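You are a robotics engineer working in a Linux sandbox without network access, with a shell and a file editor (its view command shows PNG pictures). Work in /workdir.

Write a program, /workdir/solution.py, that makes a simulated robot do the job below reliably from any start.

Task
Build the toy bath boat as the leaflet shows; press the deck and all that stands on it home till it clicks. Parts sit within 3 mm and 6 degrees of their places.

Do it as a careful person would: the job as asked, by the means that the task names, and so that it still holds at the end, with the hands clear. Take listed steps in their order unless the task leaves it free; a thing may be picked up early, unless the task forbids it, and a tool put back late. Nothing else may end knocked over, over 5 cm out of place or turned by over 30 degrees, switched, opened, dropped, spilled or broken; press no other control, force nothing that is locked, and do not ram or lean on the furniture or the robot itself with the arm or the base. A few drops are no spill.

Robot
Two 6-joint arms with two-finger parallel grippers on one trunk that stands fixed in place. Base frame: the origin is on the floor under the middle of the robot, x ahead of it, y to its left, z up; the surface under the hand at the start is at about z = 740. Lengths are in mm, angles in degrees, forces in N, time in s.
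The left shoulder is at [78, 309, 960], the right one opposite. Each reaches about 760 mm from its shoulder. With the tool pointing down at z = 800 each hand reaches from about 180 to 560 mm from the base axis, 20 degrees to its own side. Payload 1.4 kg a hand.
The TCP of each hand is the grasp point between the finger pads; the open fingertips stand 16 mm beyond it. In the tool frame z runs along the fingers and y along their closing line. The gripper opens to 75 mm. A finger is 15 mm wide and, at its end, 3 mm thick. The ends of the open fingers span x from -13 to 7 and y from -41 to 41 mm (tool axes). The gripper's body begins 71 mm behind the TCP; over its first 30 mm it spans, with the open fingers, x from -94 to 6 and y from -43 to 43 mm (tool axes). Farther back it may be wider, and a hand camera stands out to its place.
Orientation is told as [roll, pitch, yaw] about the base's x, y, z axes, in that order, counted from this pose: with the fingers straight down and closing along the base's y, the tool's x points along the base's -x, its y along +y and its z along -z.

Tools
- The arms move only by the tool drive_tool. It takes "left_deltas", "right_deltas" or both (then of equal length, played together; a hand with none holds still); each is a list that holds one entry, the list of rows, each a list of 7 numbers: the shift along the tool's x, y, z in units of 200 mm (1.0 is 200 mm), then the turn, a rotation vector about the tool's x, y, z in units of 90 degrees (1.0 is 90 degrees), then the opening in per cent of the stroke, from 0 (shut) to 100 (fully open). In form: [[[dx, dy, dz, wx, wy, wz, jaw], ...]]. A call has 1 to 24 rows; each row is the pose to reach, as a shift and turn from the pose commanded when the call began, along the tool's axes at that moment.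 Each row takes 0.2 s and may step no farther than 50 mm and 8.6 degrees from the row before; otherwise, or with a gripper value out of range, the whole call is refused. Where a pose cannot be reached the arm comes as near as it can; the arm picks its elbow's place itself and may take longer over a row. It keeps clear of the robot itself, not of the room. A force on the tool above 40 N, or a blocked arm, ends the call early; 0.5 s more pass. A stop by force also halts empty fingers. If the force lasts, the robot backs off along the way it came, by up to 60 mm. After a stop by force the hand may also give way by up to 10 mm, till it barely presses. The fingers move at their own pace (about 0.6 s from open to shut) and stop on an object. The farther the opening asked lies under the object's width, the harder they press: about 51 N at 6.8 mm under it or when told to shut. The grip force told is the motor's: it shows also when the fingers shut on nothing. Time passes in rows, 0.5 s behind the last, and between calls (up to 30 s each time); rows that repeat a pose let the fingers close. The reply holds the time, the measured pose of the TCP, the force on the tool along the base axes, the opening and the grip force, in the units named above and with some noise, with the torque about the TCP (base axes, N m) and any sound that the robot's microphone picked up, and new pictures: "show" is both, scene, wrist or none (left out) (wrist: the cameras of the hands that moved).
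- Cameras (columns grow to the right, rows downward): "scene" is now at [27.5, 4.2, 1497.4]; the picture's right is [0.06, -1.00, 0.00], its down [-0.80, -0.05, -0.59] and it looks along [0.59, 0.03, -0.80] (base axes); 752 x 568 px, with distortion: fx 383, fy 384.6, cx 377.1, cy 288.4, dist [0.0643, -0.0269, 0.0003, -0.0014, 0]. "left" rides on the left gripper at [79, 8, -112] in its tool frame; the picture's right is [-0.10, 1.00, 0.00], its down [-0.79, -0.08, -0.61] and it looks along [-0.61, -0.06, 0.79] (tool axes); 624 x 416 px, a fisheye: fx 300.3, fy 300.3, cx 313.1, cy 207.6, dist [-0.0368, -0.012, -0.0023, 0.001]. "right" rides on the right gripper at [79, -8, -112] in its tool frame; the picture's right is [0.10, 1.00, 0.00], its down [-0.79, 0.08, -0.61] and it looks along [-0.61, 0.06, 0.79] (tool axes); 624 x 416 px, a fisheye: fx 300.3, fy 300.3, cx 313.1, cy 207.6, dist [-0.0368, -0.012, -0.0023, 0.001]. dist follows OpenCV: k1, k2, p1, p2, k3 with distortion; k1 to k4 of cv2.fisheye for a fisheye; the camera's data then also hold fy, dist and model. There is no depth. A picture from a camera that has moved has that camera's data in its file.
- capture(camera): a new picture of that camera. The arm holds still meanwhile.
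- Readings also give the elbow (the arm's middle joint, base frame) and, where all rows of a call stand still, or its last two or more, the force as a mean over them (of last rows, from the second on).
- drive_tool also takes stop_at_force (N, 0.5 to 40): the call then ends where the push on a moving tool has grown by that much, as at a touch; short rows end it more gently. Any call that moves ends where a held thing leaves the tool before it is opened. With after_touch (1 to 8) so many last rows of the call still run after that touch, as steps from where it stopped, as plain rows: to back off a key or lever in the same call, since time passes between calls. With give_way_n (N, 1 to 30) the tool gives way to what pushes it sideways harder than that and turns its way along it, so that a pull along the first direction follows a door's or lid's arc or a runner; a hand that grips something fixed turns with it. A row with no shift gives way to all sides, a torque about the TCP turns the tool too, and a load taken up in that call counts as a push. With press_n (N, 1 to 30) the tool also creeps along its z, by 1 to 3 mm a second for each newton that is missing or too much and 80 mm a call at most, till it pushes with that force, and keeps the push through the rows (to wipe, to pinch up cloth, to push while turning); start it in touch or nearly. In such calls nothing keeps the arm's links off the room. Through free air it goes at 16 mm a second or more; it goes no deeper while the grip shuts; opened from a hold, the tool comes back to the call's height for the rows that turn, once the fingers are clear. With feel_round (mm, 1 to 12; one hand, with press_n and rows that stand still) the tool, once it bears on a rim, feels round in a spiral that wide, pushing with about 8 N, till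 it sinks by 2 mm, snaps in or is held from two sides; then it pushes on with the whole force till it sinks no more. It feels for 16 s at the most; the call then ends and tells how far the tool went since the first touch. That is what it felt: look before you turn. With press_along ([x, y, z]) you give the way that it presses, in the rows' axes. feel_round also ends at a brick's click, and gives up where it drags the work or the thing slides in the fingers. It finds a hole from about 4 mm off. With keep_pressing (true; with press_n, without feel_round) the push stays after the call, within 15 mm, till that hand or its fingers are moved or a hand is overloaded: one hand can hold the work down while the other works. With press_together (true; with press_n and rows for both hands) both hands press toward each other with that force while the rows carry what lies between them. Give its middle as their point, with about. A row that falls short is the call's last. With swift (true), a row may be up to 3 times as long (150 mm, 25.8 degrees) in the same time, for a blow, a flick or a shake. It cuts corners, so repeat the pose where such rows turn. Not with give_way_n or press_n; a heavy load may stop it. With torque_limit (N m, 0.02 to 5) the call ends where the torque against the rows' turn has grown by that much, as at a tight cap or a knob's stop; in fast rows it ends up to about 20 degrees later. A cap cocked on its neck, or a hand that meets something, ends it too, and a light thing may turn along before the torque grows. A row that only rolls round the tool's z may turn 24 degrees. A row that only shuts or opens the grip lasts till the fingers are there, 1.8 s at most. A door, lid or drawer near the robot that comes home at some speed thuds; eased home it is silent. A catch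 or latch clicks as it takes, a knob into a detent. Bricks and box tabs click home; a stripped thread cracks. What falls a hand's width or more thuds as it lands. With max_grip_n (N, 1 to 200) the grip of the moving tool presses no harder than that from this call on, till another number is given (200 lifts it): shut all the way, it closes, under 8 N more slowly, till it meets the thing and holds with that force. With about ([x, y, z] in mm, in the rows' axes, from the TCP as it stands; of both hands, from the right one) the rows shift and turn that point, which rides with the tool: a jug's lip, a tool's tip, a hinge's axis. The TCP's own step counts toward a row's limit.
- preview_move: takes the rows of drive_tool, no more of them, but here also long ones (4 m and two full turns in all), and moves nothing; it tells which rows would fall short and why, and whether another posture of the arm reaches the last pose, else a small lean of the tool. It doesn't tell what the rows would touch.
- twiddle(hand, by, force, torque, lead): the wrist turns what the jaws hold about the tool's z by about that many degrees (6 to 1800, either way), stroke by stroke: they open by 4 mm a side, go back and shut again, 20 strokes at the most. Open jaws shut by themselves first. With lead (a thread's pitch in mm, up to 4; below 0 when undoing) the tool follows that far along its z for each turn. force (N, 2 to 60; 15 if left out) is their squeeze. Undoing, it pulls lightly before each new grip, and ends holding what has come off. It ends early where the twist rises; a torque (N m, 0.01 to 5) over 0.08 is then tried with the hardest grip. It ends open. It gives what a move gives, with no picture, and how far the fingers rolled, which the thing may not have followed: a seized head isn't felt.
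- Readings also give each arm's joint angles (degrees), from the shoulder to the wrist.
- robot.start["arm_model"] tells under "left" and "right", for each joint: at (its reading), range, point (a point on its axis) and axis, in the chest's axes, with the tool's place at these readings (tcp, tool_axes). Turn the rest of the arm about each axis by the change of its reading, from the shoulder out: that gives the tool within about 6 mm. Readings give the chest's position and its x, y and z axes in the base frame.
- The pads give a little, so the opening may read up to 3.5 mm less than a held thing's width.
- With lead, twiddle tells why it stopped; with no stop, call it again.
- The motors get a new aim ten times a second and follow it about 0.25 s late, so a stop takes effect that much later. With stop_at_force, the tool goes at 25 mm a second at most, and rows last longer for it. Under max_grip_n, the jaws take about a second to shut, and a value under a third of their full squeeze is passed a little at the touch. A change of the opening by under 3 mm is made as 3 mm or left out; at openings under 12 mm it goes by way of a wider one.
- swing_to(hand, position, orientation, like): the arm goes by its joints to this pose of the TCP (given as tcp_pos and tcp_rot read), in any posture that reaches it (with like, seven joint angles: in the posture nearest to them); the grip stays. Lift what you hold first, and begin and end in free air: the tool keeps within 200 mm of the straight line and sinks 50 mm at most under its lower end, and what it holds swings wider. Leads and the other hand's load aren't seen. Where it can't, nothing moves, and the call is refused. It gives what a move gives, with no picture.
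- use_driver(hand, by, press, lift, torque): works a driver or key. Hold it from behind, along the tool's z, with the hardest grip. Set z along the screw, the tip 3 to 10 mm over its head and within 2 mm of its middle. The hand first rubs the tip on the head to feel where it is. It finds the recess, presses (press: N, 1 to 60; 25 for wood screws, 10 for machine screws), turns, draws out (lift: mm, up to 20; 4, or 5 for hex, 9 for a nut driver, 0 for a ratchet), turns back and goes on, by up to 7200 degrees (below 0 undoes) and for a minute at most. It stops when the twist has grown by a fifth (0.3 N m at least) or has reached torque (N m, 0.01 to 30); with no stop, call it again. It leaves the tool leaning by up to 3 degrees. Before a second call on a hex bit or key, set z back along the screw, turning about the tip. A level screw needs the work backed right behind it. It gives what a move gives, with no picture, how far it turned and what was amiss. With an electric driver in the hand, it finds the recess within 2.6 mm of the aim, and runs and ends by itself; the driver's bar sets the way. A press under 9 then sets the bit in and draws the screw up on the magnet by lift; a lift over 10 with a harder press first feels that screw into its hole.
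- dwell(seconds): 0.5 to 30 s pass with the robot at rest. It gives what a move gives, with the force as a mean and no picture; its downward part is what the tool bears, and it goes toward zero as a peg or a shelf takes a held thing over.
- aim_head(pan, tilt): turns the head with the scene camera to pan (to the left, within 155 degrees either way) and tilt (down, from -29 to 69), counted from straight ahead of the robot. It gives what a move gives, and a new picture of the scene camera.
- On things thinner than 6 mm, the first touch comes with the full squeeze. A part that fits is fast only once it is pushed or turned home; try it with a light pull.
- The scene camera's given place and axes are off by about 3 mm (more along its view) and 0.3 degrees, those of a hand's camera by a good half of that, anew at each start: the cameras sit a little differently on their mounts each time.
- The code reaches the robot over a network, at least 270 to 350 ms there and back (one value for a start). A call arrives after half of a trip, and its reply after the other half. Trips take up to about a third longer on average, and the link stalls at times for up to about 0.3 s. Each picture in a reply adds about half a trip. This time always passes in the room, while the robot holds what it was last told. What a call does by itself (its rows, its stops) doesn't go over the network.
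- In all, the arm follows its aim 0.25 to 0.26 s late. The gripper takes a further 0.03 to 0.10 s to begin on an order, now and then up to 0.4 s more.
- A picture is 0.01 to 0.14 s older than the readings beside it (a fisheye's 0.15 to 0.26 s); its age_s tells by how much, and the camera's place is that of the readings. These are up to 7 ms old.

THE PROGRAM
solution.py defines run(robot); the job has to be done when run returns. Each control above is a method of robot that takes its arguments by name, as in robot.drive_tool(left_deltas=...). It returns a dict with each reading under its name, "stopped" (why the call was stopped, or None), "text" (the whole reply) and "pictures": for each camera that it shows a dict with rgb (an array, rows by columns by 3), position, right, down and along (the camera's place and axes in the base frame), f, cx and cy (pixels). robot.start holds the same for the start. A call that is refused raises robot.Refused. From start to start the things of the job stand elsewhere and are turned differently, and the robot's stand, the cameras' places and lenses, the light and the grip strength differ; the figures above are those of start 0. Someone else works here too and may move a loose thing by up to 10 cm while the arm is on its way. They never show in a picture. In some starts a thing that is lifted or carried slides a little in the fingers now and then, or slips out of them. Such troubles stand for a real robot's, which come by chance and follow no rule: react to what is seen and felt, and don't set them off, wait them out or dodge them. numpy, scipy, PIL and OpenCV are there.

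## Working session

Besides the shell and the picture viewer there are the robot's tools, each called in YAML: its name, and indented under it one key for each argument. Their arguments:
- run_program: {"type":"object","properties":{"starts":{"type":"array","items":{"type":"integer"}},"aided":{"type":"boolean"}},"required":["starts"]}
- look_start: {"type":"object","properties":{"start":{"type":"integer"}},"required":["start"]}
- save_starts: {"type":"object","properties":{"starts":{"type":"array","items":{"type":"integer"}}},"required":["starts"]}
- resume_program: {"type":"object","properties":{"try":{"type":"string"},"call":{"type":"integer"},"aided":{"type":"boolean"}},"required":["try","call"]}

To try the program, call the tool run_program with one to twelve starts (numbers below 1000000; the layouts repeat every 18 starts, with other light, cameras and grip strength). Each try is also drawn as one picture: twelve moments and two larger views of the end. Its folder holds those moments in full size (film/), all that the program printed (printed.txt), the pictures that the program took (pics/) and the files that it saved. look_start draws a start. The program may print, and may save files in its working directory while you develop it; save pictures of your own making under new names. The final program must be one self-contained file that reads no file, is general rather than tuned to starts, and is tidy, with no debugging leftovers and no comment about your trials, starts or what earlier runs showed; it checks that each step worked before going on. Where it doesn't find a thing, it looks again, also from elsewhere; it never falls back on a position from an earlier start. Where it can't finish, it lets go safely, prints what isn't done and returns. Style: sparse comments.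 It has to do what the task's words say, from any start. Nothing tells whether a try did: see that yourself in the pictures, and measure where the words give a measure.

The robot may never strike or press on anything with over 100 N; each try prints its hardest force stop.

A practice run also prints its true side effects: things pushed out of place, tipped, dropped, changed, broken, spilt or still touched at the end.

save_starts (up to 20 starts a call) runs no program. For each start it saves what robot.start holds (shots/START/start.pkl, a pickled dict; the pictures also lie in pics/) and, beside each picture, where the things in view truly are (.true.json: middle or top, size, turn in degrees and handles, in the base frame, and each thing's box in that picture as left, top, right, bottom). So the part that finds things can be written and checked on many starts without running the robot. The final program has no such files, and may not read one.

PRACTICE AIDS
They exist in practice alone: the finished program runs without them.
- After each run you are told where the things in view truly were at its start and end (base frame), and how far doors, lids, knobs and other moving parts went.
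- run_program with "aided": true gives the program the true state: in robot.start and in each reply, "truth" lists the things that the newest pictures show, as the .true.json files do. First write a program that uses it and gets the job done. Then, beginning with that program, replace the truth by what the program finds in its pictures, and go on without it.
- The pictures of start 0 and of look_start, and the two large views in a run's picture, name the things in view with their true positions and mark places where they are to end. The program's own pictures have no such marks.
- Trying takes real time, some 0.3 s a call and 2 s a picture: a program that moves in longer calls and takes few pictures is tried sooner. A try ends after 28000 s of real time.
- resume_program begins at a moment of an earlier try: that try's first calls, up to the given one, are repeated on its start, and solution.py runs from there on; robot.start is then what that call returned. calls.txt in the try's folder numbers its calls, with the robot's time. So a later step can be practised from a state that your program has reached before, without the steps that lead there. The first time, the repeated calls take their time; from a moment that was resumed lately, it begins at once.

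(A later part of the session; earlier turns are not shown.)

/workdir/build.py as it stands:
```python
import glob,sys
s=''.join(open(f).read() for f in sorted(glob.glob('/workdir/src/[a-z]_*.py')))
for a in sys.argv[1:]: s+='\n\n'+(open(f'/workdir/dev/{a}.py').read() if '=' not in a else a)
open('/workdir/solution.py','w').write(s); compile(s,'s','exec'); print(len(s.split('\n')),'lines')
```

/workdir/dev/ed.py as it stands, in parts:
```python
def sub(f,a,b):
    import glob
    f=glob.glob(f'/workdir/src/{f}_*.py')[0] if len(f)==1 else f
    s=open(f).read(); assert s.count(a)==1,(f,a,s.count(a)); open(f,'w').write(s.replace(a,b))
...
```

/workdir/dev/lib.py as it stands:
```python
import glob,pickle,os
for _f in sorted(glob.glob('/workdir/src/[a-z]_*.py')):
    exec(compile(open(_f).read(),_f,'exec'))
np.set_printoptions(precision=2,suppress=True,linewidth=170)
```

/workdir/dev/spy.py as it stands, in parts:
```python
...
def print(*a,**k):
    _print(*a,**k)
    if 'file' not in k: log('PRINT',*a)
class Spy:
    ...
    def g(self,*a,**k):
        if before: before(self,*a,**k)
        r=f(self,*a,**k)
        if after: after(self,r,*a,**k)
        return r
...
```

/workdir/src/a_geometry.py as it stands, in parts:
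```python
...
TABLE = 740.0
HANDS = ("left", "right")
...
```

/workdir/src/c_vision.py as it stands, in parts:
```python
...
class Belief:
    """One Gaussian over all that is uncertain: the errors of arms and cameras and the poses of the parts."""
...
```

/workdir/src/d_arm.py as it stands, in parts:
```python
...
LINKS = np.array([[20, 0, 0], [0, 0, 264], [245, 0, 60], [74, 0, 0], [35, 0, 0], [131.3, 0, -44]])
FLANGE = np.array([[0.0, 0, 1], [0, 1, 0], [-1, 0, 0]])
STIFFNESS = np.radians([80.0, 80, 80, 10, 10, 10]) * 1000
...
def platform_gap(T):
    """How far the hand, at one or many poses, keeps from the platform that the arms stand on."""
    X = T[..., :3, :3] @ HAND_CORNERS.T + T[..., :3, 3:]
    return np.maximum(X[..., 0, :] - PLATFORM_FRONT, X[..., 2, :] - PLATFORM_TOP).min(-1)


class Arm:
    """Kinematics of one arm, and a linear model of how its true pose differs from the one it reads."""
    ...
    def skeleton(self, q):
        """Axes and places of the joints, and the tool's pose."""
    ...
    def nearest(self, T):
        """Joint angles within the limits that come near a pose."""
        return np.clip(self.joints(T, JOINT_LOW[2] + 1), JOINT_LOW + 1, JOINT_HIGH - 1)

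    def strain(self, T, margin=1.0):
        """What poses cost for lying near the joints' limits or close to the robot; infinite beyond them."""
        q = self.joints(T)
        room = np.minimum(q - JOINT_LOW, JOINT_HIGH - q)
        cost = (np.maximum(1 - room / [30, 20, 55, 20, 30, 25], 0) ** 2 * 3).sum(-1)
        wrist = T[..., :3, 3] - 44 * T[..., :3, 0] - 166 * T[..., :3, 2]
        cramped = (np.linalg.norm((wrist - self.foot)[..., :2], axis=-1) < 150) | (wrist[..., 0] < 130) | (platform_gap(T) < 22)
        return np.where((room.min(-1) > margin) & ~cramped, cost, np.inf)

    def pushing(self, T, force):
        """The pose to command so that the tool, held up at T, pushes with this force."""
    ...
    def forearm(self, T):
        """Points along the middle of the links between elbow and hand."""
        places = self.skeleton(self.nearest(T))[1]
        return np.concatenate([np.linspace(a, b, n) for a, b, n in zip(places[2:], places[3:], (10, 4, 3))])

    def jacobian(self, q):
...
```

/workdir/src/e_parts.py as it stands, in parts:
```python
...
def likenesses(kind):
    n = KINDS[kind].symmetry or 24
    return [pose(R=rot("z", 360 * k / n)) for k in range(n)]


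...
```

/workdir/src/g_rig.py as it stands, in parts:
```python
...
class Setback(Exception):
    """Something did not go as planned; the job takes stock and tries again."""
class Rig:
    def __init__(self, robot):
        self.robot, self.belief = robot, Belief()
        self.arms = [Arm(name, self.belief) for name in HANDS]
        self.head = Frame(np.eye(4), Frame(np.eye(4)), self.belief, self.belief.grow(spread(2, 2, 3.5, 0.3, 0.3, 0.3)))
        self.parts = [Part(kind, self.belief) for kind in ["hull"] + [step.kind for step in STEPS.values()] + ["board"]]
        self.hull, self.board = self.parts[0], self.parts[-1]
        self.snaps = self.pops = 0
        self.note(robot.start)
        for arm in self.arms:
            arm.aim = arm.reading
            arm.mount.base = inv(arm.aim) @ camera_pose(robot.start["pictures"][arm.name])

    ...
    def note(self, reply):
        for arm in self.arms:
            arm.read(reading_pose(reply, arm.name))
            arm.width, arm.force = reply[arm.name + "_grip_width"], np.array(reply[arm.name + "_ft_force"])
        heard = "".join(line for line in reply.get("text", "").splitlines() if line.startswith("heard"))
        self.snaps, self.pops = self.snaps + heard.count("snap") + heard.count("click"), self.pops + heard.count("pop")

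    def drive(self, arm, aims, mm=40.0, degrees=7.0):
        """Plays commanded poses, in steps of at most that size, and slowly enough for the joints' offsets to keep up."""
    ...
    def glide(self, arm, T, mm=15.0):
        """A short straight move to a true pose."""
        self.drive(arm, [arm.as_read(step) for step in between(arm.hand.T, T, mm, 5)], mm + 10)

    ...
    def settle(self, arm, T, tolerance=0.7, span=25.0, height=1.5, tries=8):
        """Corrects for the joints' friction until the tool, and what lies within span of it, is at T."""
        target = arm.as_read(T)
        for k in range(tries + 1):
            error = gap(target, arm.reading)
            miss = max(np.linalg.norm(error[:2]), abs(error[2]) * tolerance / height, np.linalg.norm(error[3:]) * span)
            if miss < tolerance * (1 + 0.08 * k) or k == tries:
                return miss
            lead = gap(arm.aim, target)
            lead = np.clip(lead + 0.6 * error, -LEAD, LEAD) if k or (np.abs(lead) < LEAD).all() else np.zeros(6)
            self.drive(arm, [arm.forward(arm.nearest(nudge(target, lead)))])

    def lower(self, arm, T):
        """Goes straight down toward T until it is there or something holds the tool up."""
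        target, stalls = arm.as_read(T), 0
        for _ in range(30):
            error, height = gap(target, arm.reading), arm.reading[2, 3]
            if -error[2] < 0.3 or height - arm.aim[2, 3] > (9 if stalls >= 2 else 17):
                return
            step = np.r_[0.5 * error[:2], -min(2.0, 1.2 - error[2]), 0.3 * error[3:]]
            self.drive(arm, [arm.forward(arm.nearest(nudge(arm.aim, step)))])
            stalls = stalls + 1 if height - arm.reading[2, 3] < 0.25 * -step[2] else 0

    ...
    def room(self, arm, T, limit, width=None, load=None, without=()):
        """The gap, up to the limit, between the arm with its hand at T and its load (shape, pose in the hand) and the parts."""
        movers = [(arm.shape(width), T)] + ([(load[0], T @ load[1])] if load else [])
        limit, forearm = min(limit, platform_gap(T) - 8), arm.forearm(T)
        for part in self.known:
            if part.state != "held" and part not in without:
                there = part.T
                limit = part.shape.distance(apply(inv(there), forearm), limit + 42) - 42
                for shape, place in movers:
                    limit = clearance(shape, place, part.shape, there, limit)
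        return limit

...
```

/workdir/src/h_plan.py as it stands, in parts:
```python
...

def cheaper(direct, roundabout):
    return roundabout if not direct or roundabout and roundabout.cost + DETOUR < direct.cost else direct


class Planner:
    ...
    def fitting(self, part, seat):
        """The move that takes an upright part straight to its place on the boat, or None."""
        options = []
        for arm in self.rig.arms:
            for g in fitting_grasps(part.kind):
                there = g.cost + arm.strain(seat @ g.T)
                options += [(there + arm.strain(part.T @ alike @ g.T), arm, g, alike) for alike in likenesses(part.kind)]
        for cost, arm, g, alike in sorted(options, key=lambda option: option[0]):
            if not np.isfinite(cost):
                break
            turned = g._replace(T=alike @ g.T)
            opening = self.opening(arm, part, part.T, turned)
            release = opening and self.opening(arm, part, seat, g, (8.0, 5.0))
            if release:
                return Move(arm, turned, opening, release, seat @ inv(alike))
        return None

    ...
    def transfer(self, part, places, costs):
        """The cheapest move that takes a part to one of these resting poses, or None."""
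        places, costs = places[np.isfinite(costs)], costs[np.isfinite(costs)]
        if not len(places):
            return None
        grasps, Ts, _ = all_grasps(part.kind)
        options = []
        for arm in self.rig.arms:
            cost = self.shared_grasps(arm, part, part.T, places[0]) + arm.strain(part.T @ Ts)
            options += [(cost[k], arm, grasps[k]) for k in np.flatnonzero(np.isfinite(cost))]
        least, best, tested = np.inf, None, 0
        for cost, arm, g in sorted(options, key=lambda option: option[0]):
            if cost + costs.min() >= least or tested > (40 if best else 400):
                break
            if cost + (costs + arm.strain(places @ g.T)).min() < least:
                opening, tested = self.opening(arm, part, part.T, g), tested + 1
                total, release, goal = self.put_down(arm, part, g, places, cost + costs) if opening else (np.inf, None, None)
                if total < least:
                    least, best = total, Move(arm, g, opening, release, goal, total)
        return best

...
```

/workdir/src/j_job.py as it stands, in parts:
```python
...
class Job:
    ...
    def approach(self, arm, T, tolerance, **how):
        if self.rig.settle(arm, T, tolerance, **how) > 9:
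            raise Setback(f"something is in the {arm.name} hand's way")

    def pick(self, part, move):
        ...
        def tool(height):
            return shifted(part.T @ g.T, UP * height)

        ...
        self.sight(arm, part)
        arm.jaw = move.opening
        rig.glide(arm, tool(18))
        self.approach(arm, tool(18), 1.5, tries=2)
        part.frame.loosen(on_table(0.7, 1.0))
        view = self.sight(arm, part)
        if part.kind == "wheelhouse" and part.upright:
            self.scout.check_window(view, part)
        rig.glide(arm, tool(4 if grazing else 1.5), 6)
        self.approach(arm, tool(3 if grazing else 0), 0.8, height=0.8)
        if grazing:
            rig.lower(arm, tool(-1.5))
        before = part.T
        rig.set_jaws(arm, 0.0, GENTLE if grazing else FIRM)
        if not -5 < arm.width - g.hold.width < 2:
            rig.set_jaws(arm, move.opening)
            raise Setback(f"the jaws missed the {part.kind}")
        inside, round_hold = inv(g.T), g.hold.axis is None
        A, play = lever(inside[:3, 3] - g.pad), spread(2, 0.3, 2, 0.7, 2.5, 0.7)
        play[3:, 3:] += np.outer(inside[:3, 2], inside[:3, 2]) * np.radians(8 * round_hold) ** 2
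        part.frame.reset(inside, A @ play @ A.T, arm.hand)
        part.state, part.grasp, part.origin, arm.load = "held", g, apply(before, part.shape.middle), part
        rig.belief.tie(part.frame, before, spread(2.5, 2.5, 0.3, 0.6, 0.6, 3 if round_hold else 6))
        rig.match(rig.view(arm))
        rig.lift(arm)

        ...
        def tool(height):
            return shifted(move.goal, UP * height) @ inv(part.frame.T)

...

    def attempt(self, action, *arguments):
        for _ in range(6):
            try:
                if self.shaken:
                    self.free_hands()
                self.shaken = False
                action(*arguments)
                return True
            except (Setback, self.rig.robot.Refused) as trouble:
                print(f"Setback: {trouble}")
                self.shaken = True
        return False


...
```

View /tmp/a.png

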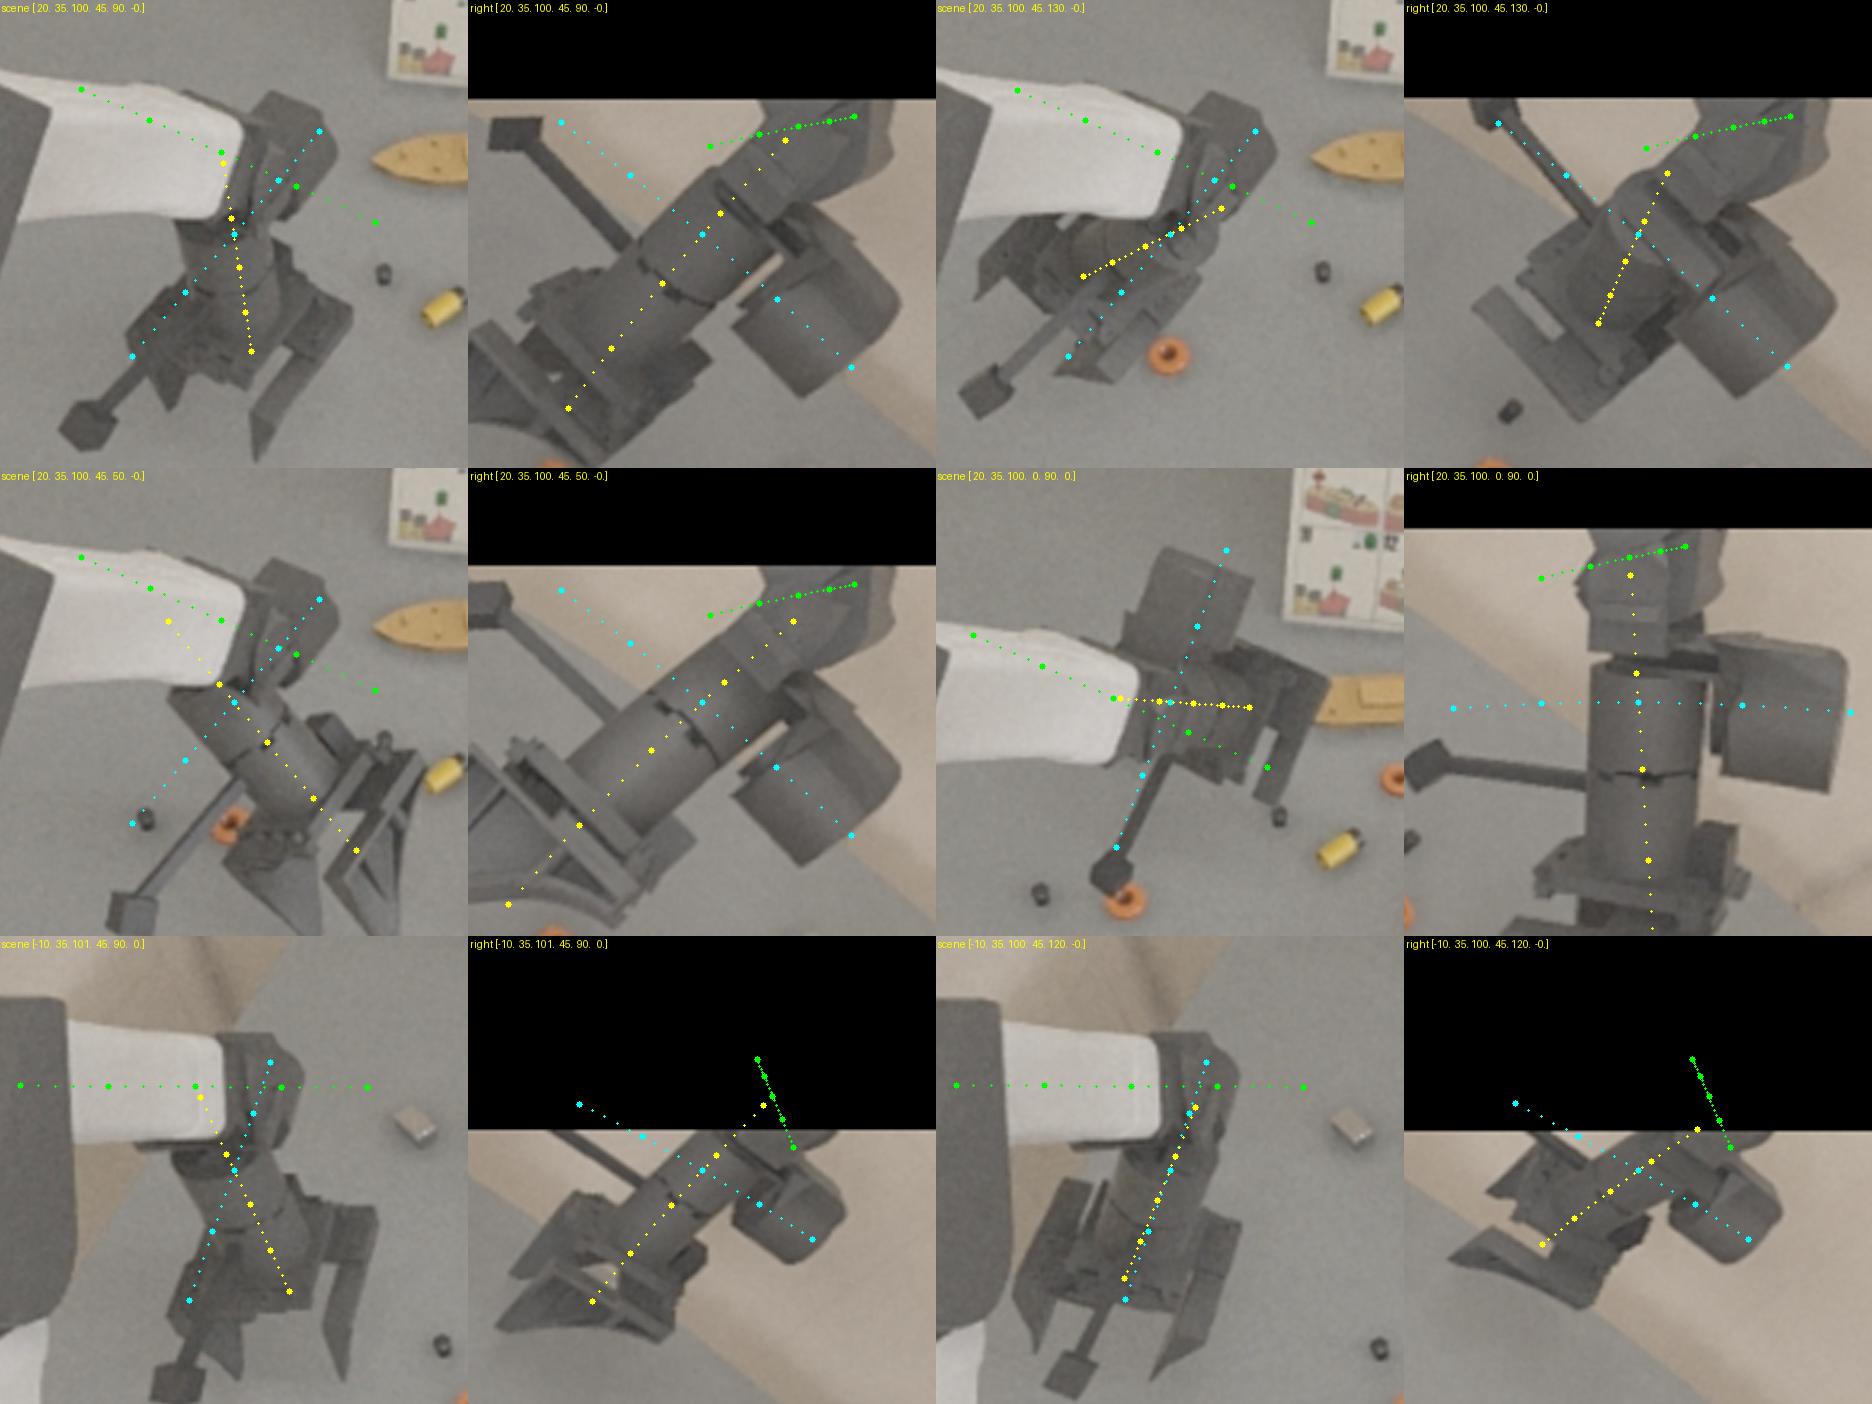

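```bash
cd /workdir
cat src/e_parts.py | sed -n 1,154p; cat dev/ed.py
```

```text
# ---------------------------------------------------------------- the parts and their places

X_AXIS, Y_AXIS = np.eye(3)[:2]
DEEP, SHORT = (0.0, 0.0, 5.5), (0.4, 0.0, 10.5)
# Points on the pads that may meet a hold, with what they cost; with the pads' very corners, a finger may graze the table.
CORNERS = ((4.9, 0.0, 14.0), (-4.7, 0.0, 13.4))
PAD_POINTS = {DEEP: 0.0, SHORT: 0.4, (3.2, 0.0, 12.0): 1.2, (-3.5, 0.0, 11.5): 1.2, (0.4, 0.0, 13.0): 2.5, CORNERS[0]: 5.0, CORNERS[1]: 5.0}

# A hold: its middle, the line the jaws close along (None round the part's z), its width and what it costs.
Hold = collections.namedtuple("Hold", "middle axis width cost")
# A kind of part: how many turns about z look alike (0: all), its pad point for fitting, and its holds, that for fitting first.
Kind = collections.namedtuple("Kind", "symmetry pad holds")
KINDS = {
    "hull": Kind(1, DEEP, [Hold((x, 0, 30), Y_AXIS, 58, abs(x) / 60) for x in (0, -40, 32, -80)] + [Hold((-100.8, 0, 33), X_AXIS, 3, 3)]),
    "ballast": Kind(2, SHORT, [Hold((0, 0, 13.5), Y_AXIS, 22, 0), Hold((0, 0, 11), X_AXIS, 40, 0.3)]),
    "axle": Kind(2, SHORT, [Hold((0, y, 0), X_AXIS, 5, 0) for y in (8, -8, 0)] + [Hold((0, y, 12), Y_AXIS, 14, 2) for y in (38, -38)]),
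    "deck": Kind(1, SHORT, [Hold((-12, 0, 18.8), Y_AXIS, 28.4, 0), Hold((-10, 0, 10), Y_AXIS, 58, 0.2), Hold((-17.1, 0, 18.4), X_AXIS, 66.4, 0.8),
                            Hold((-79.5, 0, 28), None, 11.4, 4)]),
    "bollard": Kind(0, DEEP, [Hold((0, 0, 13), None, 15, 0)]),
    "ring": Kind(0, SHORT, [Hold((0, 0, 6.6), None, 32, 0)]),
    "cabin": Kind(1, DEEP, [Hold((0, 0, 22), Y_AXIS, 40, 0), Hold((24.2, 0, 33.5), X_AXIS, 15.8, 2), Hold((-4.1, 0, 33.5), None, 9.8, 4)]),
    "stack": Kind(0, DEEP, [Hold((0, 0, 35), None, 18, 0.5), Hold((0, 0, 24), None, 18, 0), Hold((0, 0, 6), None, 18, 1.5)]),
    "wheelhouse": Kind(1, DEEP, [Hold((0, 0, 19), Y_AXIS, 36, 0), Hold((0, 0, 17), X_AXIS, 26, 0), Hold((0, 0, 16), UP, 32, 3)]),
    "roof": Kind(2, SHORT, [Hold((0, 0, 6.6), Y_AXIS, 44, 0), Hold((0, 0, 6.6), X_AXIS, 30, 0), Hold((0, 0, 16), None, 5.6, 3)]),
    "beacon": Kind(0, SHORT, [Hold((0, 0, 7), None, 15, 0)]),
    "mast": Kind(0, DEEP, [Hold((0, 0, 46), None, 9.4, 0)]),
    "pennant": Kind(1, DEEP, [Hold((0, 0, 14), None, 12, 0), Hold((0, 0, 10.5), UP, 21, 0)]),
    "board": Kind(2, None, []),
}

REVERSIBLE = ("ballast", "axle", "ring")
APT_TO_LIE = ("stack", "wheelhouse", "pennant")
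MAST_PEGS = ((-40.5, 0, 9.8), (40.5, 0, 9.8))

# A step of the leaflet: the part, the step it stands on, its place there, the height at which it first meets that, whether it clicks.
Step = collections.namedtuple("Step", "kind on place entry clicks")
STEPS = {
    "ballast": Step("ballast", "hull", (28.2, 0, 3.6), 6.0, False),
    "axle": Step("axle", "hull", (-14.1, 0, 28.9), 13.6, False),
    "deck": Step("deck", "hull", (0, 0, 32.7), 8.0, True),
    "port bollard": Step("bollard", "deck", (42.2, 16.1, 12.8), 6.6, True),
    "starboard bollard": Step("bollard", "deck", (42.2, -16.1, 12.8), 6.6, True),
    "lower ring": Step("ring", "deck", (-79.5, 0, 12.8), 20.8, False),
    "upper ring": Step("ring", "deck", (-79.5, 0, 21.9), 11.7, False),
    "cabin": Step("cabin", "deck", (-17.1, 0, 12.8), 8.0, True),
    "aft stack": Step("stack", "cabin", (-28.2, 0, 28.1), 8.0, True),
    "fore stack": Step("stack", "cabin", (-4.1, 0, 28.1), 8.0, True),
    "wheelhouse": Step("wheelhouse", "cabin", (24.2, 0, 28.1), 7.7, True),
    "roof": Step("roof", "wheelhouse", (0, 0, 25.9), 6.1, True),
    "beacon": Step("beacon", "roof", (0, 0, 10.8), 8.2, True),
    "mast": Step("mast", "deck", (72.4, 0, 12.8), 10.6, True),
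    "pennant": Step("pennant", "mast", (0, 0, 80.4), 9.6, True),
}

# A grasp: the tool's pose in the part's axes, and the hold it uses.
Grasp = collections.namedtuple("Grasp", "T hold pad cost")


def grasp(hold, closing, approach, pad, cost=0.0):
    R = np.c_[np.cross(closing, approach), closing, approach]
    return Grasp(pose(hold.middle - R @ pad, R), hold, pad, cost + hold.cost)


def likenesses(kind):
    n = KINDS[kind].symmetry or 24
    return [pose(R=rot("z", 360 * k / n)) for k in range(n)]


def apart(kind, A, B):
    """By how many degrees two poses of a part differ in looks."""
    R = A[:3, :3].T @ B[:3, :3]
    if not KINDS[kind].symmetry:
        return angle(R[2], UP)
    return min(np.degrees(np.linalg.norm(rotvec(R @ alike[:3, :3]))) for alike in likenesses(kind))


@functools.lru_cache(maxsize=None)
def fitting_grasps(kind):
    """Grasps from straight above with the jaws across the boat (along it for the axle), in the axes of the part's place."""
    _, pad, holds = KINDS[kind]
    if kind == "axle":
        return [grasp(hold, s * X_AXIS, -UP, pad) for hold, s in zip(holds, (1, -1))]
    turns = (0, 180, 45, -45) if kind in ("ring", "stack") else (0, 180)
    return [grasp(holds[0], rot("z", a) @ -Y_AXIS, -UP, pad, abs(a) % 180 / 150) for a in turns]


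@functools.lru_cache(maxsize=None)
def all_grasps(kind):
    grasps = []
    for hold in KINDS[kind].holds:
        lines = [rot("z", a) @ X_AXIS for a in np.arange(0, 360, 7.5)] if hold.axis is None else [hold.axis, -hold.axis]
        for closing in lines:
            for a in np.radians(np.arange(0, 360, 5)):
                approach = turn(closing * a) @ (X_AXIS if closing[2] else -UP)
                grasps += [grasp(hold, closing, approach, pad, cost) for pad, cost in PAD_POINTS.items()]
    return grasps, np.array([g.T for g in grasps]), np.array([g.cost for g in grasps])


@functools.lru_cache(maxsize=None)
def rests(kind):
    """The ways in which a part can lie on the table, upright first."""
    found = []
    for down in [-UP] + [s * axis for axis in (X_AXIS, Y_AXIS) for s in (-1, 1)] + [UP]:
        R = SHAPES[kind].toppled(aligning(down, -UP))
        alike = [T[:3, :3] @ R[2] * s for T in likenesses(kind) for s in ((1, -1) if kind in REVERSIBLE else (1,))]
        if all(angle(up, other[2]) > 25 for up in alike for other in found):
            found.append(R)
    return found


def resting(shape, R, xy):
    """The pose in which a shape so turned lies on the table with its middle over xy."""
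    return pose(np.r_[xy[:2] - (R @ shape.middle)[:2], TABLE - (shape.extremes @ R[2]).min()], R)


def on_table(mm, degrees):
    return spread(mm, mm, 0.1, 0.1, 0.1, degrees)


class Part(Body):
    """A thing of the job; its state is lost, loose, held or fitted."""

    def __init__(self, kind, belief):
        super().__init__(SHAPES[kind], Frame(np.eye(4), None, belief, belief.grow(on_table(1, 1))))
        self.kind, self.state, self.fallen, self.edges, self.alarms, self.tried = kind, "lost", False, 0.0, 0, []
        self.support = self.grasp = self.origin = None

    @property
    def T(self):
        return self.frame.world()

    @property
    def middle(self):
        return apply(self.T, self.shape.middle)

    @property
    def upright(self):
        return self.T[2, 2] > 0.95 or self.kind == "axle" and abs(self.T[2, 1]) < 0.2

    @property
    def ways(self):
        return rests(self.kind)[:None if self.fallen or self.kind in APT_TO_LIE else 1]

    def lay(self, T, mm, degrees):
        A = lever(-T[:3, :3] @ self.shape.middle)
        self.frame.reset(T, A @ on_table(mm, degrees) @ A.T)
        self.state = "loose"

    def lose(self):
        """The part has fallen, and may lie anywhere and on any side."""
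        self.lay(self.T, 10, 10)
        self.state, self.fallen = "lost", True
def sub(f,a,b):
    import glob
    f=glob.glob(f'/workdir/src/{f}_*.py')[0] if len(f)==1 else f
    s=open(f).read(); assert s.count(a)==1,(f,a,s.count(a)); open(f,'w').write(s.replace(a,b))
def cut(f,a,b,new):
    import glob
    f=glob.glob(f'/workdir/src/{f}_*.py')[0] if len(f)==1 else f
    s=open(f).read(); assert s.count(a)==1,(f,a,s.count(a)); i=s.index(a); j=s.index(b,i+1) if b else len(s); open(f,'w').write(s[:i]+new+s[j:])
```

```bash
cd /workdir && grep -n -E "DRAG|PRINT|MOVED|PICK (ballast|roof)|INSPECT (ballast|roof)|found.*(ballast|roof)|width" runs/022_start69/log.txt | cut -c1-300 | grep -E -A1 "ballast|roof|PRINT" | grep -v "^--" | head -70
```

```text
9:  found 7 roof [ 776.3 -121.3  749.5] up [-0.  0.  1.] support 1.0  true-est [-9.3  6.3 -0.5] tilt 0 yaw 68.0/69
18:  found 7 ballast [722.5 202.6 749. ] up [-0. -0.  1.] support 0.9  true-est [-6.5  6.4 -0. ] tilt 0 yaw 105.0/107
24:INSPECT ballast call 16 [723.  204.7 749. ]
25:MOVED ballast call 18 to [754. 121. 749.] from [716. 209. 749.]
29:  found 20 ballast [759.7 127.7 749. ] up [0. 0. 1.] support 0.44  true-est [-5.7 -6.7  0. ] tilt 0 yaw 102.0/42
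40:  width 17.0
78:INSPECT ballast call 122 [762.2 128.7 749. ]
80:  found 124 ballast [761.7 118.4 749. ] up [ 0. -0.  1.] support 0.73  true-est [-7.7  2.6  0. ] tilt 0 yaw 102.0/106
81:DRAG ballast call 124 left at[761.7 118.4 749. ] tool[778.8 113.6 800.7] z-axis[ 0.9 -0.2 -0.3] q[ 19.  87.  40. -19.  94. -89.] stroke[-34.9   9.    0. ]
85:MOVED ballast call 144 to [731. 127. 749.] from [754. 121. 749.]
87:PRINT Setback: the ballast is out of sight
93:  found 149 ballast [739.1 123.  749. ] up [ 0. -0.  1.] support 0.86  true-est [-8.1  4.   0. ] tilt 0 yaw 102.0/104
94:INSPECT ballast call 149 [739.1 123.  749. ]
96:  found 151 ballast [738.6 124.4 749. ] up [-0.  0.  1.] support 0.74  true-est [-7.6  2.6  0. ] tilt 0 yaw 102.0/98
97:DRAG ballast call 151 left at[738.6 124.4 749. ] tool[760.1 118.4 800. ] z-axis[ 0.9 -0.2 -0.4] q[ 19.  79.  51. -16.  94. -88.] stroke[-34.9   9.    0. ]
101:MOVED ballast call 169 to [709. 133. 749.] from [731. 127. 749.]
103:  found 169 ballast [717.3 128.9 749. ] up [-0. -0.  1.] support 0.88  true-est [-8.3  4.1 -0. ] tilt 0 yaw 101.0/104
104:INSPECT ballast call 169 [717.3 128.9 749. ]
106:  found 171 ballast [716.9 130.1 749. ] up [-0.  0.  1.] support 0.57  true-est [-7.9  2.9  0. ] tilt 0 yaw 101.0/95
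107:PICK ballast call 171 t=363.0 left at[716.9 130.1 749. ] z-axis[ 0.8  0.1 -0.6] q[ 18.  79.  38.  15. 108.  15.] hold(0, 0, 11) pad(0.4, 0.0, 10.5) open 52.0 -> [470. 160. 740.] up[0. 0. 1.] q[  8.  37. 124. -17.  53. -40.]
113:  width 39.7
118:INSPECT ballast call 201 [473.5 159.  749. ]
121:  found 205 ballast [472.3 159.8 749. ] up [ 0. -0.  1.] support 0.69  true-est [-6.3  3.2  0. ] tilt 0 yaw 31.0/31
122:PICK ballast call 205 t=415.5 left at[472.3 159.8 749. ] z-axis[ 0.  0. -1.] q[15. 55. 74. 51. 90. 46.] hold(0, 0, 13.5) pad(0.4, 0.0, 10.5) open 34.0 -> [300.8  -1.3 743.8] up[-0.  0.  1.] q[47. 45. 93. 43. 90. 47.]
128:  width 21.4
519:INSPECT roof call 1023 [ 776.4 -121.4  749.3]
521:  found 1025 roof [ 776.8 -120.7  749.3] up [-0.  0.  1.] support 1.0  true-est [-9.8  5.7 -0.3] tilt 0 yaw 68.0/69
531:  width 8.0
536:INSPECT roof call 1056 [ 777.2 -120.9  749.3]
538:  found 1060 roof [ 776.6 -119.7  749.3] up [-0.  0.  1.] support 1.0  true-est [-9.6  4.7 -0.3] tilt 0 yaw 68.0/69
539:DRAG roof call 1060 right at[ 776.6 -119.7  749.3] tool[ 781.2 -118.4  801.5] z-axis[ 1.   0.  -0.3] q[ 13.  84.  45. -21. 100.  93.] stroke[-17.5  -4.4   0. ]
543:MOVED roof call 1077 to [ 756. -117.  749.] from [ 767. -115.  749.]
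545:  found 1077 roof [ 767.  -123.8  749.5] up [-0.  0.  1.] support 1.0  true-est [-11.    6.8  -0.5] tilt 0 yaw 69.0/68
546:INSPECT roof call 1077 [ 767.  -123.8  749.5]
548:  found 1079 roof [ 766.4 -124.1  749.5] up [-0.  0.  1.] support 1.0  true-est [-10.4   7.1  -0.5] tilt 0 yaw 69.0/68
549:DRAG roof call 1079 right at[ 766.4 -124.1  749.5] tool[ 783.7 -119.9  799.2] z-axis[ 0.9  0.4 -0.3] q[ 15.  86.  43. -20.  80. -93.] stroke[-34.9  -8.7   0. ]
553:MOVED roof call 1099 to [ 730. -124.  749.] from [ 756. -117.  749.]
555:  found 1099 roof [ 740.7 -130.5  749.5] up [-0.  0.  1.] support 0.99  true-est [-10.7   6.5  -0.5] tilt 0 yaw 69.0/69
556:INSPECT roof call 1099 [ 740.7 -130.5  749.5]
559:  found 1102 roof [ 743.4 -131.   749.5] up [-0.  0.  1.] support 0.92  true-est [-13.4   7.   -0.5] tilt 0 yaw 69.0/68
560:PICK roof call 1102 t=1889.8 right at[ 743.4 -131.   749.5] z-axis[ 0.8  0.2 -0.6] q[13. 80. 39.  7. 88. -1.] hold(0, 0, 16) pad(4.9, 0.0, 14.0) open 11.6 -> [470. 160. 740.] up[0. 0. 1.] q[ 54.  60.  79. -10. 115.  19.]
566:PRINT Setback: the jaws missed the roof
569:INSPECT roof call 1123 [ 740.6 -132.6  749.2]
571:  found 1125 roof [ 739.9 -131.8  749.2] up [-0.  0.  1.] support 0.91  true-est [-9.9  7.8 -0.2] tilt 0 yaw 69.0/68
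572:DRAG roof call 1125 right at[ 739.9 -131.8  749.2] tool[ 761.4 -126.1  797.4] z-axis[ 0.9  0.2 -0.4] q[ 18.  79.  51. -16.  94. -88.] stroke[-34.9  -8.6   0. ]
577:  found 1142 roof [ 713.4 -139.2  749.5] up [-0.  0.  1.] support 1.0  true-est [-9.4  6.2 -0.5] tilt 0 yaw 69.0/68
578:INSPECT roof call 1142 [ 713.4 -139.2  749.5]
580:  found 1144 roof [ 712.1 -139.5  749.5] up [-0.  0.  1.] support 0.9  true-est [-8.1  6.5 -0.5] tilt 0 yaw 69.0/69
581:PICK roof call 1144 t=1982.8 right at[ 712.1 -139.5  749.5] z-axis[ 0.8  0.2 -0.6] q[13. 69. 61. -5. 88. -2.] hold(0, 0, 16) pad(3.2, 0.0, 12.0) open 17.6 -> [470. 160. 740.] up[0. 0. 1.] q[ 54.  60.  79. -10. 115.  19.]
587:  width 4.8
592:INSPECT roof call 1173 [472.9 161.2 749.5]
594:  found 1177 roof [470.3 160.9 749.5] up [-0.  0.  1.] support 0.99  true-est [-7.3  4.1 -0.5] tilt 0 yaw 77.0/77
595:PICK roof call 1177 t=2037.6 left at[470.3 160.9 749.5] z-axis[-0. -0. -1.] q[ 24.  51.  84.  45.  90. -79.] hold(0, 0, 6.6) pad(0.4, 0.0, 10.5) open 56.0 -> [317.5  -2.  841.4] up[0. 0. 1.] q[45. 38. 81. 61. 90. 44.]
601:  width 43.3
722:PRINT The boat is built.
```

```bash
cd /workdir && cp -r src /tmp/src_022 && cd dev && python - <<'E'
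from ed import *
sub('d','''        """Points along the middle of the links between elbow and hand."""
        places = self.skeleton(self.nearest(T))[1]
        return np.concatenate([np.linspace(a, b, n) for a, b, n in zip(places[2:], places[3:], (10, 4, 3))])
''','''        """Points along the middle of the links between elbow and hand, and of the motor that stands out from the wrist."""
        axes, places, _ = self.skeleton(self.nearest(T))
        links = [np.linspace(a, b, n) for a, b, n in zip(places[2:], places[3:], (10, 4, 3))]
        return np.concatenate(links + [np.linspace(places[4], places[4] + WRIST_MOTOR * self.side * axes[4], 4)])
''')
sub('d','''FLANGE = ''','''LINK_RADIUS, WRIST_MOTOR = 42.0, 72.0
FLANGE = ''')
sub('d','''        cramped = (np.linalg.norm((wrist - self.foot)[..., :2], axis=-1) < 150) | (wrist[..., 0] < 130) | (platform_gap(T) < 22)
        return np.where((room.min(-1) > margin) & ~cramped, cost, np.inf)
''','''        cramped = (np.linalg.norm((wrist - self.foot)[..., :2], axis=-1) < 150) | (wrist[..., 0] < 130) | (platform_gap(T) < 22)
        motor = wrist[..., 2] + WRIST_MOTOR * np.sin(np.radians(q[..., 1:4].sum(-1)))
        return np.where((room.min(-1) > margin) & ~cramped & (motor > TABLE + LINK_RADIUS + 5), cost, np.inf)
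''')
sub('g','limit + 42) - 42','limit + LINK_RADIUS) - LINK_RADIUS')
sub('g','''        self.snaps = self.pops = 0
''','''        self.snaps, self.pops, self.leaning = 0, 0, False
''')
sub('g','''self.pops + heard.count("pop")
''','''self.pops + heard.count("pop")
        self.leaning = "leant on" in reply.get("text", "")
''')
sub('g','''            if miss < tolerance * (1 + 0.08 * k) or k == tries:''','''            if miss < tolerance * (1 + 0.08 * k) or k == tries or self.leaning:''')
sub('g','''            if -error[2] < 0.3 or height - arm.aim[2, 3] > (9 if stalls >= 2 else 17):''','''            if -error[2] < 0.3 or height - arm.aim[2, 3] > (9 if stalls >= 2 else 17) or self.leaning:''')
sub('j','''        if self.rig.settle(arm, T, tolerance, **how) > 9:''','''        if self.rig.settle(arm, T, tolerance, **how) > 9 or self.rig.leaning:''')
sub('e','''        self.kind, self.state, self.fallen, self.edges, self.alarms, self.tried = kind, "lost", False, 0.0, 0, []
''','''        self.kind, self.state, self.fallen, self.edges, self.alarms = kind, "lost", False, 0.0, 0
        self.tried, self.fumbled = [], []
''')
sub('h','''def cheaper(''','''def shunned(part, T):
    """What tool poses cost for being like those in which a hand has failed to take a part."""
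    return sum(2.0 * (np.linalg.norm((T - failed)[..., :3, :], axis=(-2, -1)) < 15) for failed in part.fumbled)


def cheaper(''')
E
python - <<'E'
import sys; sys.path.insert(0,'/workdir/dev')
from lib import *
np.set_printoptions(precision=1,suppress=True)
b=Belief()
for n in HANDS:
    a=Arm(n,b)
    for q in ([40,51,98,52,113,-46],[20,35,100,0,90,0],[20,35,100,75,60,0]):
        q=np.array(q,float); ax,pl,T=a.skeleton(q); print(n,pl[4],a.forearm(T)[-1],pl[4][2]+72*np.sin(np.radians(q[1:4].sum())))
E
```

```text
left [348.2  58.1 878. ] [399.7  14.9 852.1] 852.1494351316883
left [472.9 149.7 993.1] [ 520.8  132.3 1044. ] 1044.0271716104094
left [389.  180.3 981.4] [447.6 158.9 945.4] 945.355505292734
right [348.2 -58.1 878. ] [399.7 -14.9 852.1] 852.1494351316883
right [ 472.9 -149.7  993.1] [ 520.8 -132.3 1044. ] 1044.0271716104094
right [ 389.  -180.3  981.4] [ 447.6 -158.9  945.4] 945.355505292734
```

```bash
cd /workdir/dev && python - <<'E'
from ed import *
sub('h','''    """What tool poses cost for being like those in which a hand has failed to take a part."""
    return sum(2.0 * (np.linalg.norm((T - failed)[..., :3, :], axis=(-2, -1)) < 15) for failed in part.fumbled)''','''    """What tool poses cost for being turned like one in which a hand has failed to take the part."""
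    return sum(2.0 * (np.linalg.norm((T - failed)[..., :3, :3], axis=(-2, -1)) < 0.5) for failed in part.fumbled)''')
sub('h','''                options += [(there + arm.strain(part.T @ alike @ g.T), arm, g, alike) for alike in likenesses(part.kind)]
''','''                for alike in likenesses(part.kind):
                    T = part.T @ alike @ g.T
                    options.append((there + arm.strain(T) + shunned(part, T), arm, g, alike))
''')
sub('h','''+ arm.strain(part.T @ Ts)
''','''+ arm.strain(part.T @ Ts) + shunned(part, part.T @ Ts)
''')
sub('j','''        rig.glide(arm, tool(4 if grazing else 1.5), 6)
''','''        part.fumbled.append(tool(0))
        rig.glide(arm, tool(4 if grazing else 1.5), 6)
''')
sub('j','''            raise Setback(f"the jaws missed the {part.kind}")
''','''            raise Setback(f"the jaws missed the {part.kind}")
        part.fumbled.clear()
''')
sub('j','''    def attempt(self, action, *arguments):
        for _ in range(6):''','''    def attempt(self, action, *arguments):
        """Tries a few times; after any trouble the hands are freed first."""
        for _ in range(6):''')
sub('j','''            except (Setback, self.rig.robot.Refused) as trouble:
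                print(f"Setback: {trouble}")''','''            except Exception as trouble:
                print(f"{type(trouble).__name__}: {trouble}")''')
E
cd .. && python build.py spy; cat dev/all2.sh; nproc
```

```text
2193 lines
A=("$@"); n=${#A[@]}; h=$((n/2))
(OMP_NUM_THREADS=1 python fake.py ${A[@]:0:h} > /tmp/f1 2>&1 &  OMP_NUM_THREADS=1 python fake.py ${A[@]:h} > /tmp/f2 2>&1; wait); cat /tmp/f1 /tmp/f2 | sed 's/ +[lr]//g' > /tmp/f3
awk '{o=$1; for(i=2;i<=NF;i++) if($i ~ /DRAG|NOLOOK/) o=o" "$i; if(match($0,/SETBACK.*/)) o=o" "substr($0,RSTART,110); print o, NF, $NF}' /tmp/f3
2
```

```bash
cd /workdir/dev && time sh -c 'bash all2.sh 0 1 2 3 4 5 6 7 8 9 10 11 12 13 14 15 16 17'; cat fake.py | head -60
```

```text
0 15 14s
1 17 31s
2 16 49s
3 DRAG-stack:l72 DRAG-stack:l66 17 51s
4 16 9s
5 16 7s
6 17 19s
7 15 5s
8 13 3s
9 16 22s
10 14 36s
11 14 12s
12 20 39s
13 15 22s
14 15 14s
15 DRAG-wheelhouse:r58 DRAG-roof:r66 DRAG-roof:r72 22 37s
16 15 7s
17 17 8s
import sys; sys.path.insert(0,'/workdir'); import pickle,json,time
import solution
from solution import *
solution.LOG=open('/dev/null','w')
class R: pass
def world(s):
    seed,s=divmod(s,1000); job=world0(s); rig=job.rig; rng=np.random.default_rng(seed*1000+s)
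    for p in rig.known:
        if seed: p.lay(shifted(p.T,np.array([9.,0,0])),1.5,2)
    for p in rig.known if seed>1 else ():
        if p.kind in('board','mast'): continue
        for _ in range(30):
            T=resting(p.shape,rot('z',rng.uniform(0,360))@p.T[:3,:3],p.middle+np.r_[rng.uniform(-40,8),rng.uniform(-40,40),0])
            far=min(np.linalg.norm((apply(T,p.shape.middle)-a.foot)[:2]) for a in rig.arms)
            if far<740 and apply(T,p.shape.extremes)[:,0].min()>215 and all(clearance(p.shape,T,o.shape,o.T,16)>=16 for o in rig.known if o is not p): p.lay(T,1.5,2); break
    return job
def world0(s):
    r=R(); r.start=pickle.load(open(f'/workdir/shots/{s}/start.pkl','rb')); r.Refused=KeyError
    job=Job(Spy(r)); T={}
    for c in ('scene','left','right'):
        tr=json.load(open(f'/workdir/shots/{s}/pics/000_{c}.true.json'))['things']
        for t in tr: T[(t['name'],tuple(t['centre']))]=t
    for t in T.values():
        if t['name'] in NAMES: next(p for p in job.rig.parts if p.kind==NAMES[t['name']] and p.state=='lost').lay(truth_pose(t),1.5,2)
        if t['name']=='white mast': M=rot('z',t['yaw']); job.rig.board.lay(pose(np.r_[t['centre'][:2],740]+M@[40.5,0,0],M),1,1)
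    return job
if __name__=='__main__':
  for s in map(int,sys.argv[1:]):
    job=world(s); rig=job.rig; out=[]; lost=[p.kind for p in rig.parts if p.state=='lost']
    def pick(part,move):
        T=part.T@move.grasp.T; U=move.goal@move.grasp.T; job._t=f"{part.kind[:4]}:{move.arm.name[0]}{angle(T[:3,2],-UP):.0f}>{angle(U[:3,2],-UP):.0f}"+(f"p{list(PAD_POINTS).index(move.grasp.pad)}" if move.grasp.pad not in (DEEP,SHORT) else '')+(f"h{[h is move.grasp.hold for h in KINDS[part.kind].holds].index(True)}" if move.grasp.hold.cost>1 else '')+f'({move.cost:.1f})'; part.origin=part.middle
    def put(part,move,wary=True): out.append(job._t); part.lay(resting(part.shape,part.shape.toppled(move.goal[:3,:3]),apply(move.goal,part.shape.middle)),1,1)
    def drag(part,arm,T,stroke): out.append(f'DRAG-{part.kind}:{arm.name[0]}{angle(T[:3,2],-UP):.0f}'); part.lay(shifted(part.T,stroke*.85),1,1)
    def fit(name,part,move): part.frame.reset(inv(job.fitted[STEPS[name].on].T)@move.goal,PLAY[0],job.fitted[STEPS[name].on].frame); part.state='fitted'; job.fitted[name]=part; out.append('+'+move.arm.name[0])
    def inspect(part):
        if not list(itertools.islice(job.planner.lookouts(part.middle,part.shape.radius,[part,rig.board]),1)): out.append('NOLOOK-'+part.kind)
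    def find(kind):
        r=[p for p in rig.known if p.kind==kind and p.state=='loose']
        if not r: raise Setback('unknown')
        return r
    job.pick,job.put,job.drag,job.fit,job.scout.inspect,job.scout.find=pick,put,drag,fit,inspect,find
    t=time.time()
    for name in ['hull']+list(STEPS):
        try: job.moor() if name=='hull' else job.add(name)
        except Setback as e:
            out.append(f'SETBACK({name} {e})')
            if name in('hull','deck','cabin','wheelhouse','roof','mast'): break
    solution._print(s,lost,' '.join(out),f'{time.time()-t:.0f}s',flush=True)
real	3m16.299s
user	5m59.690s
sys	0m20.218s
```

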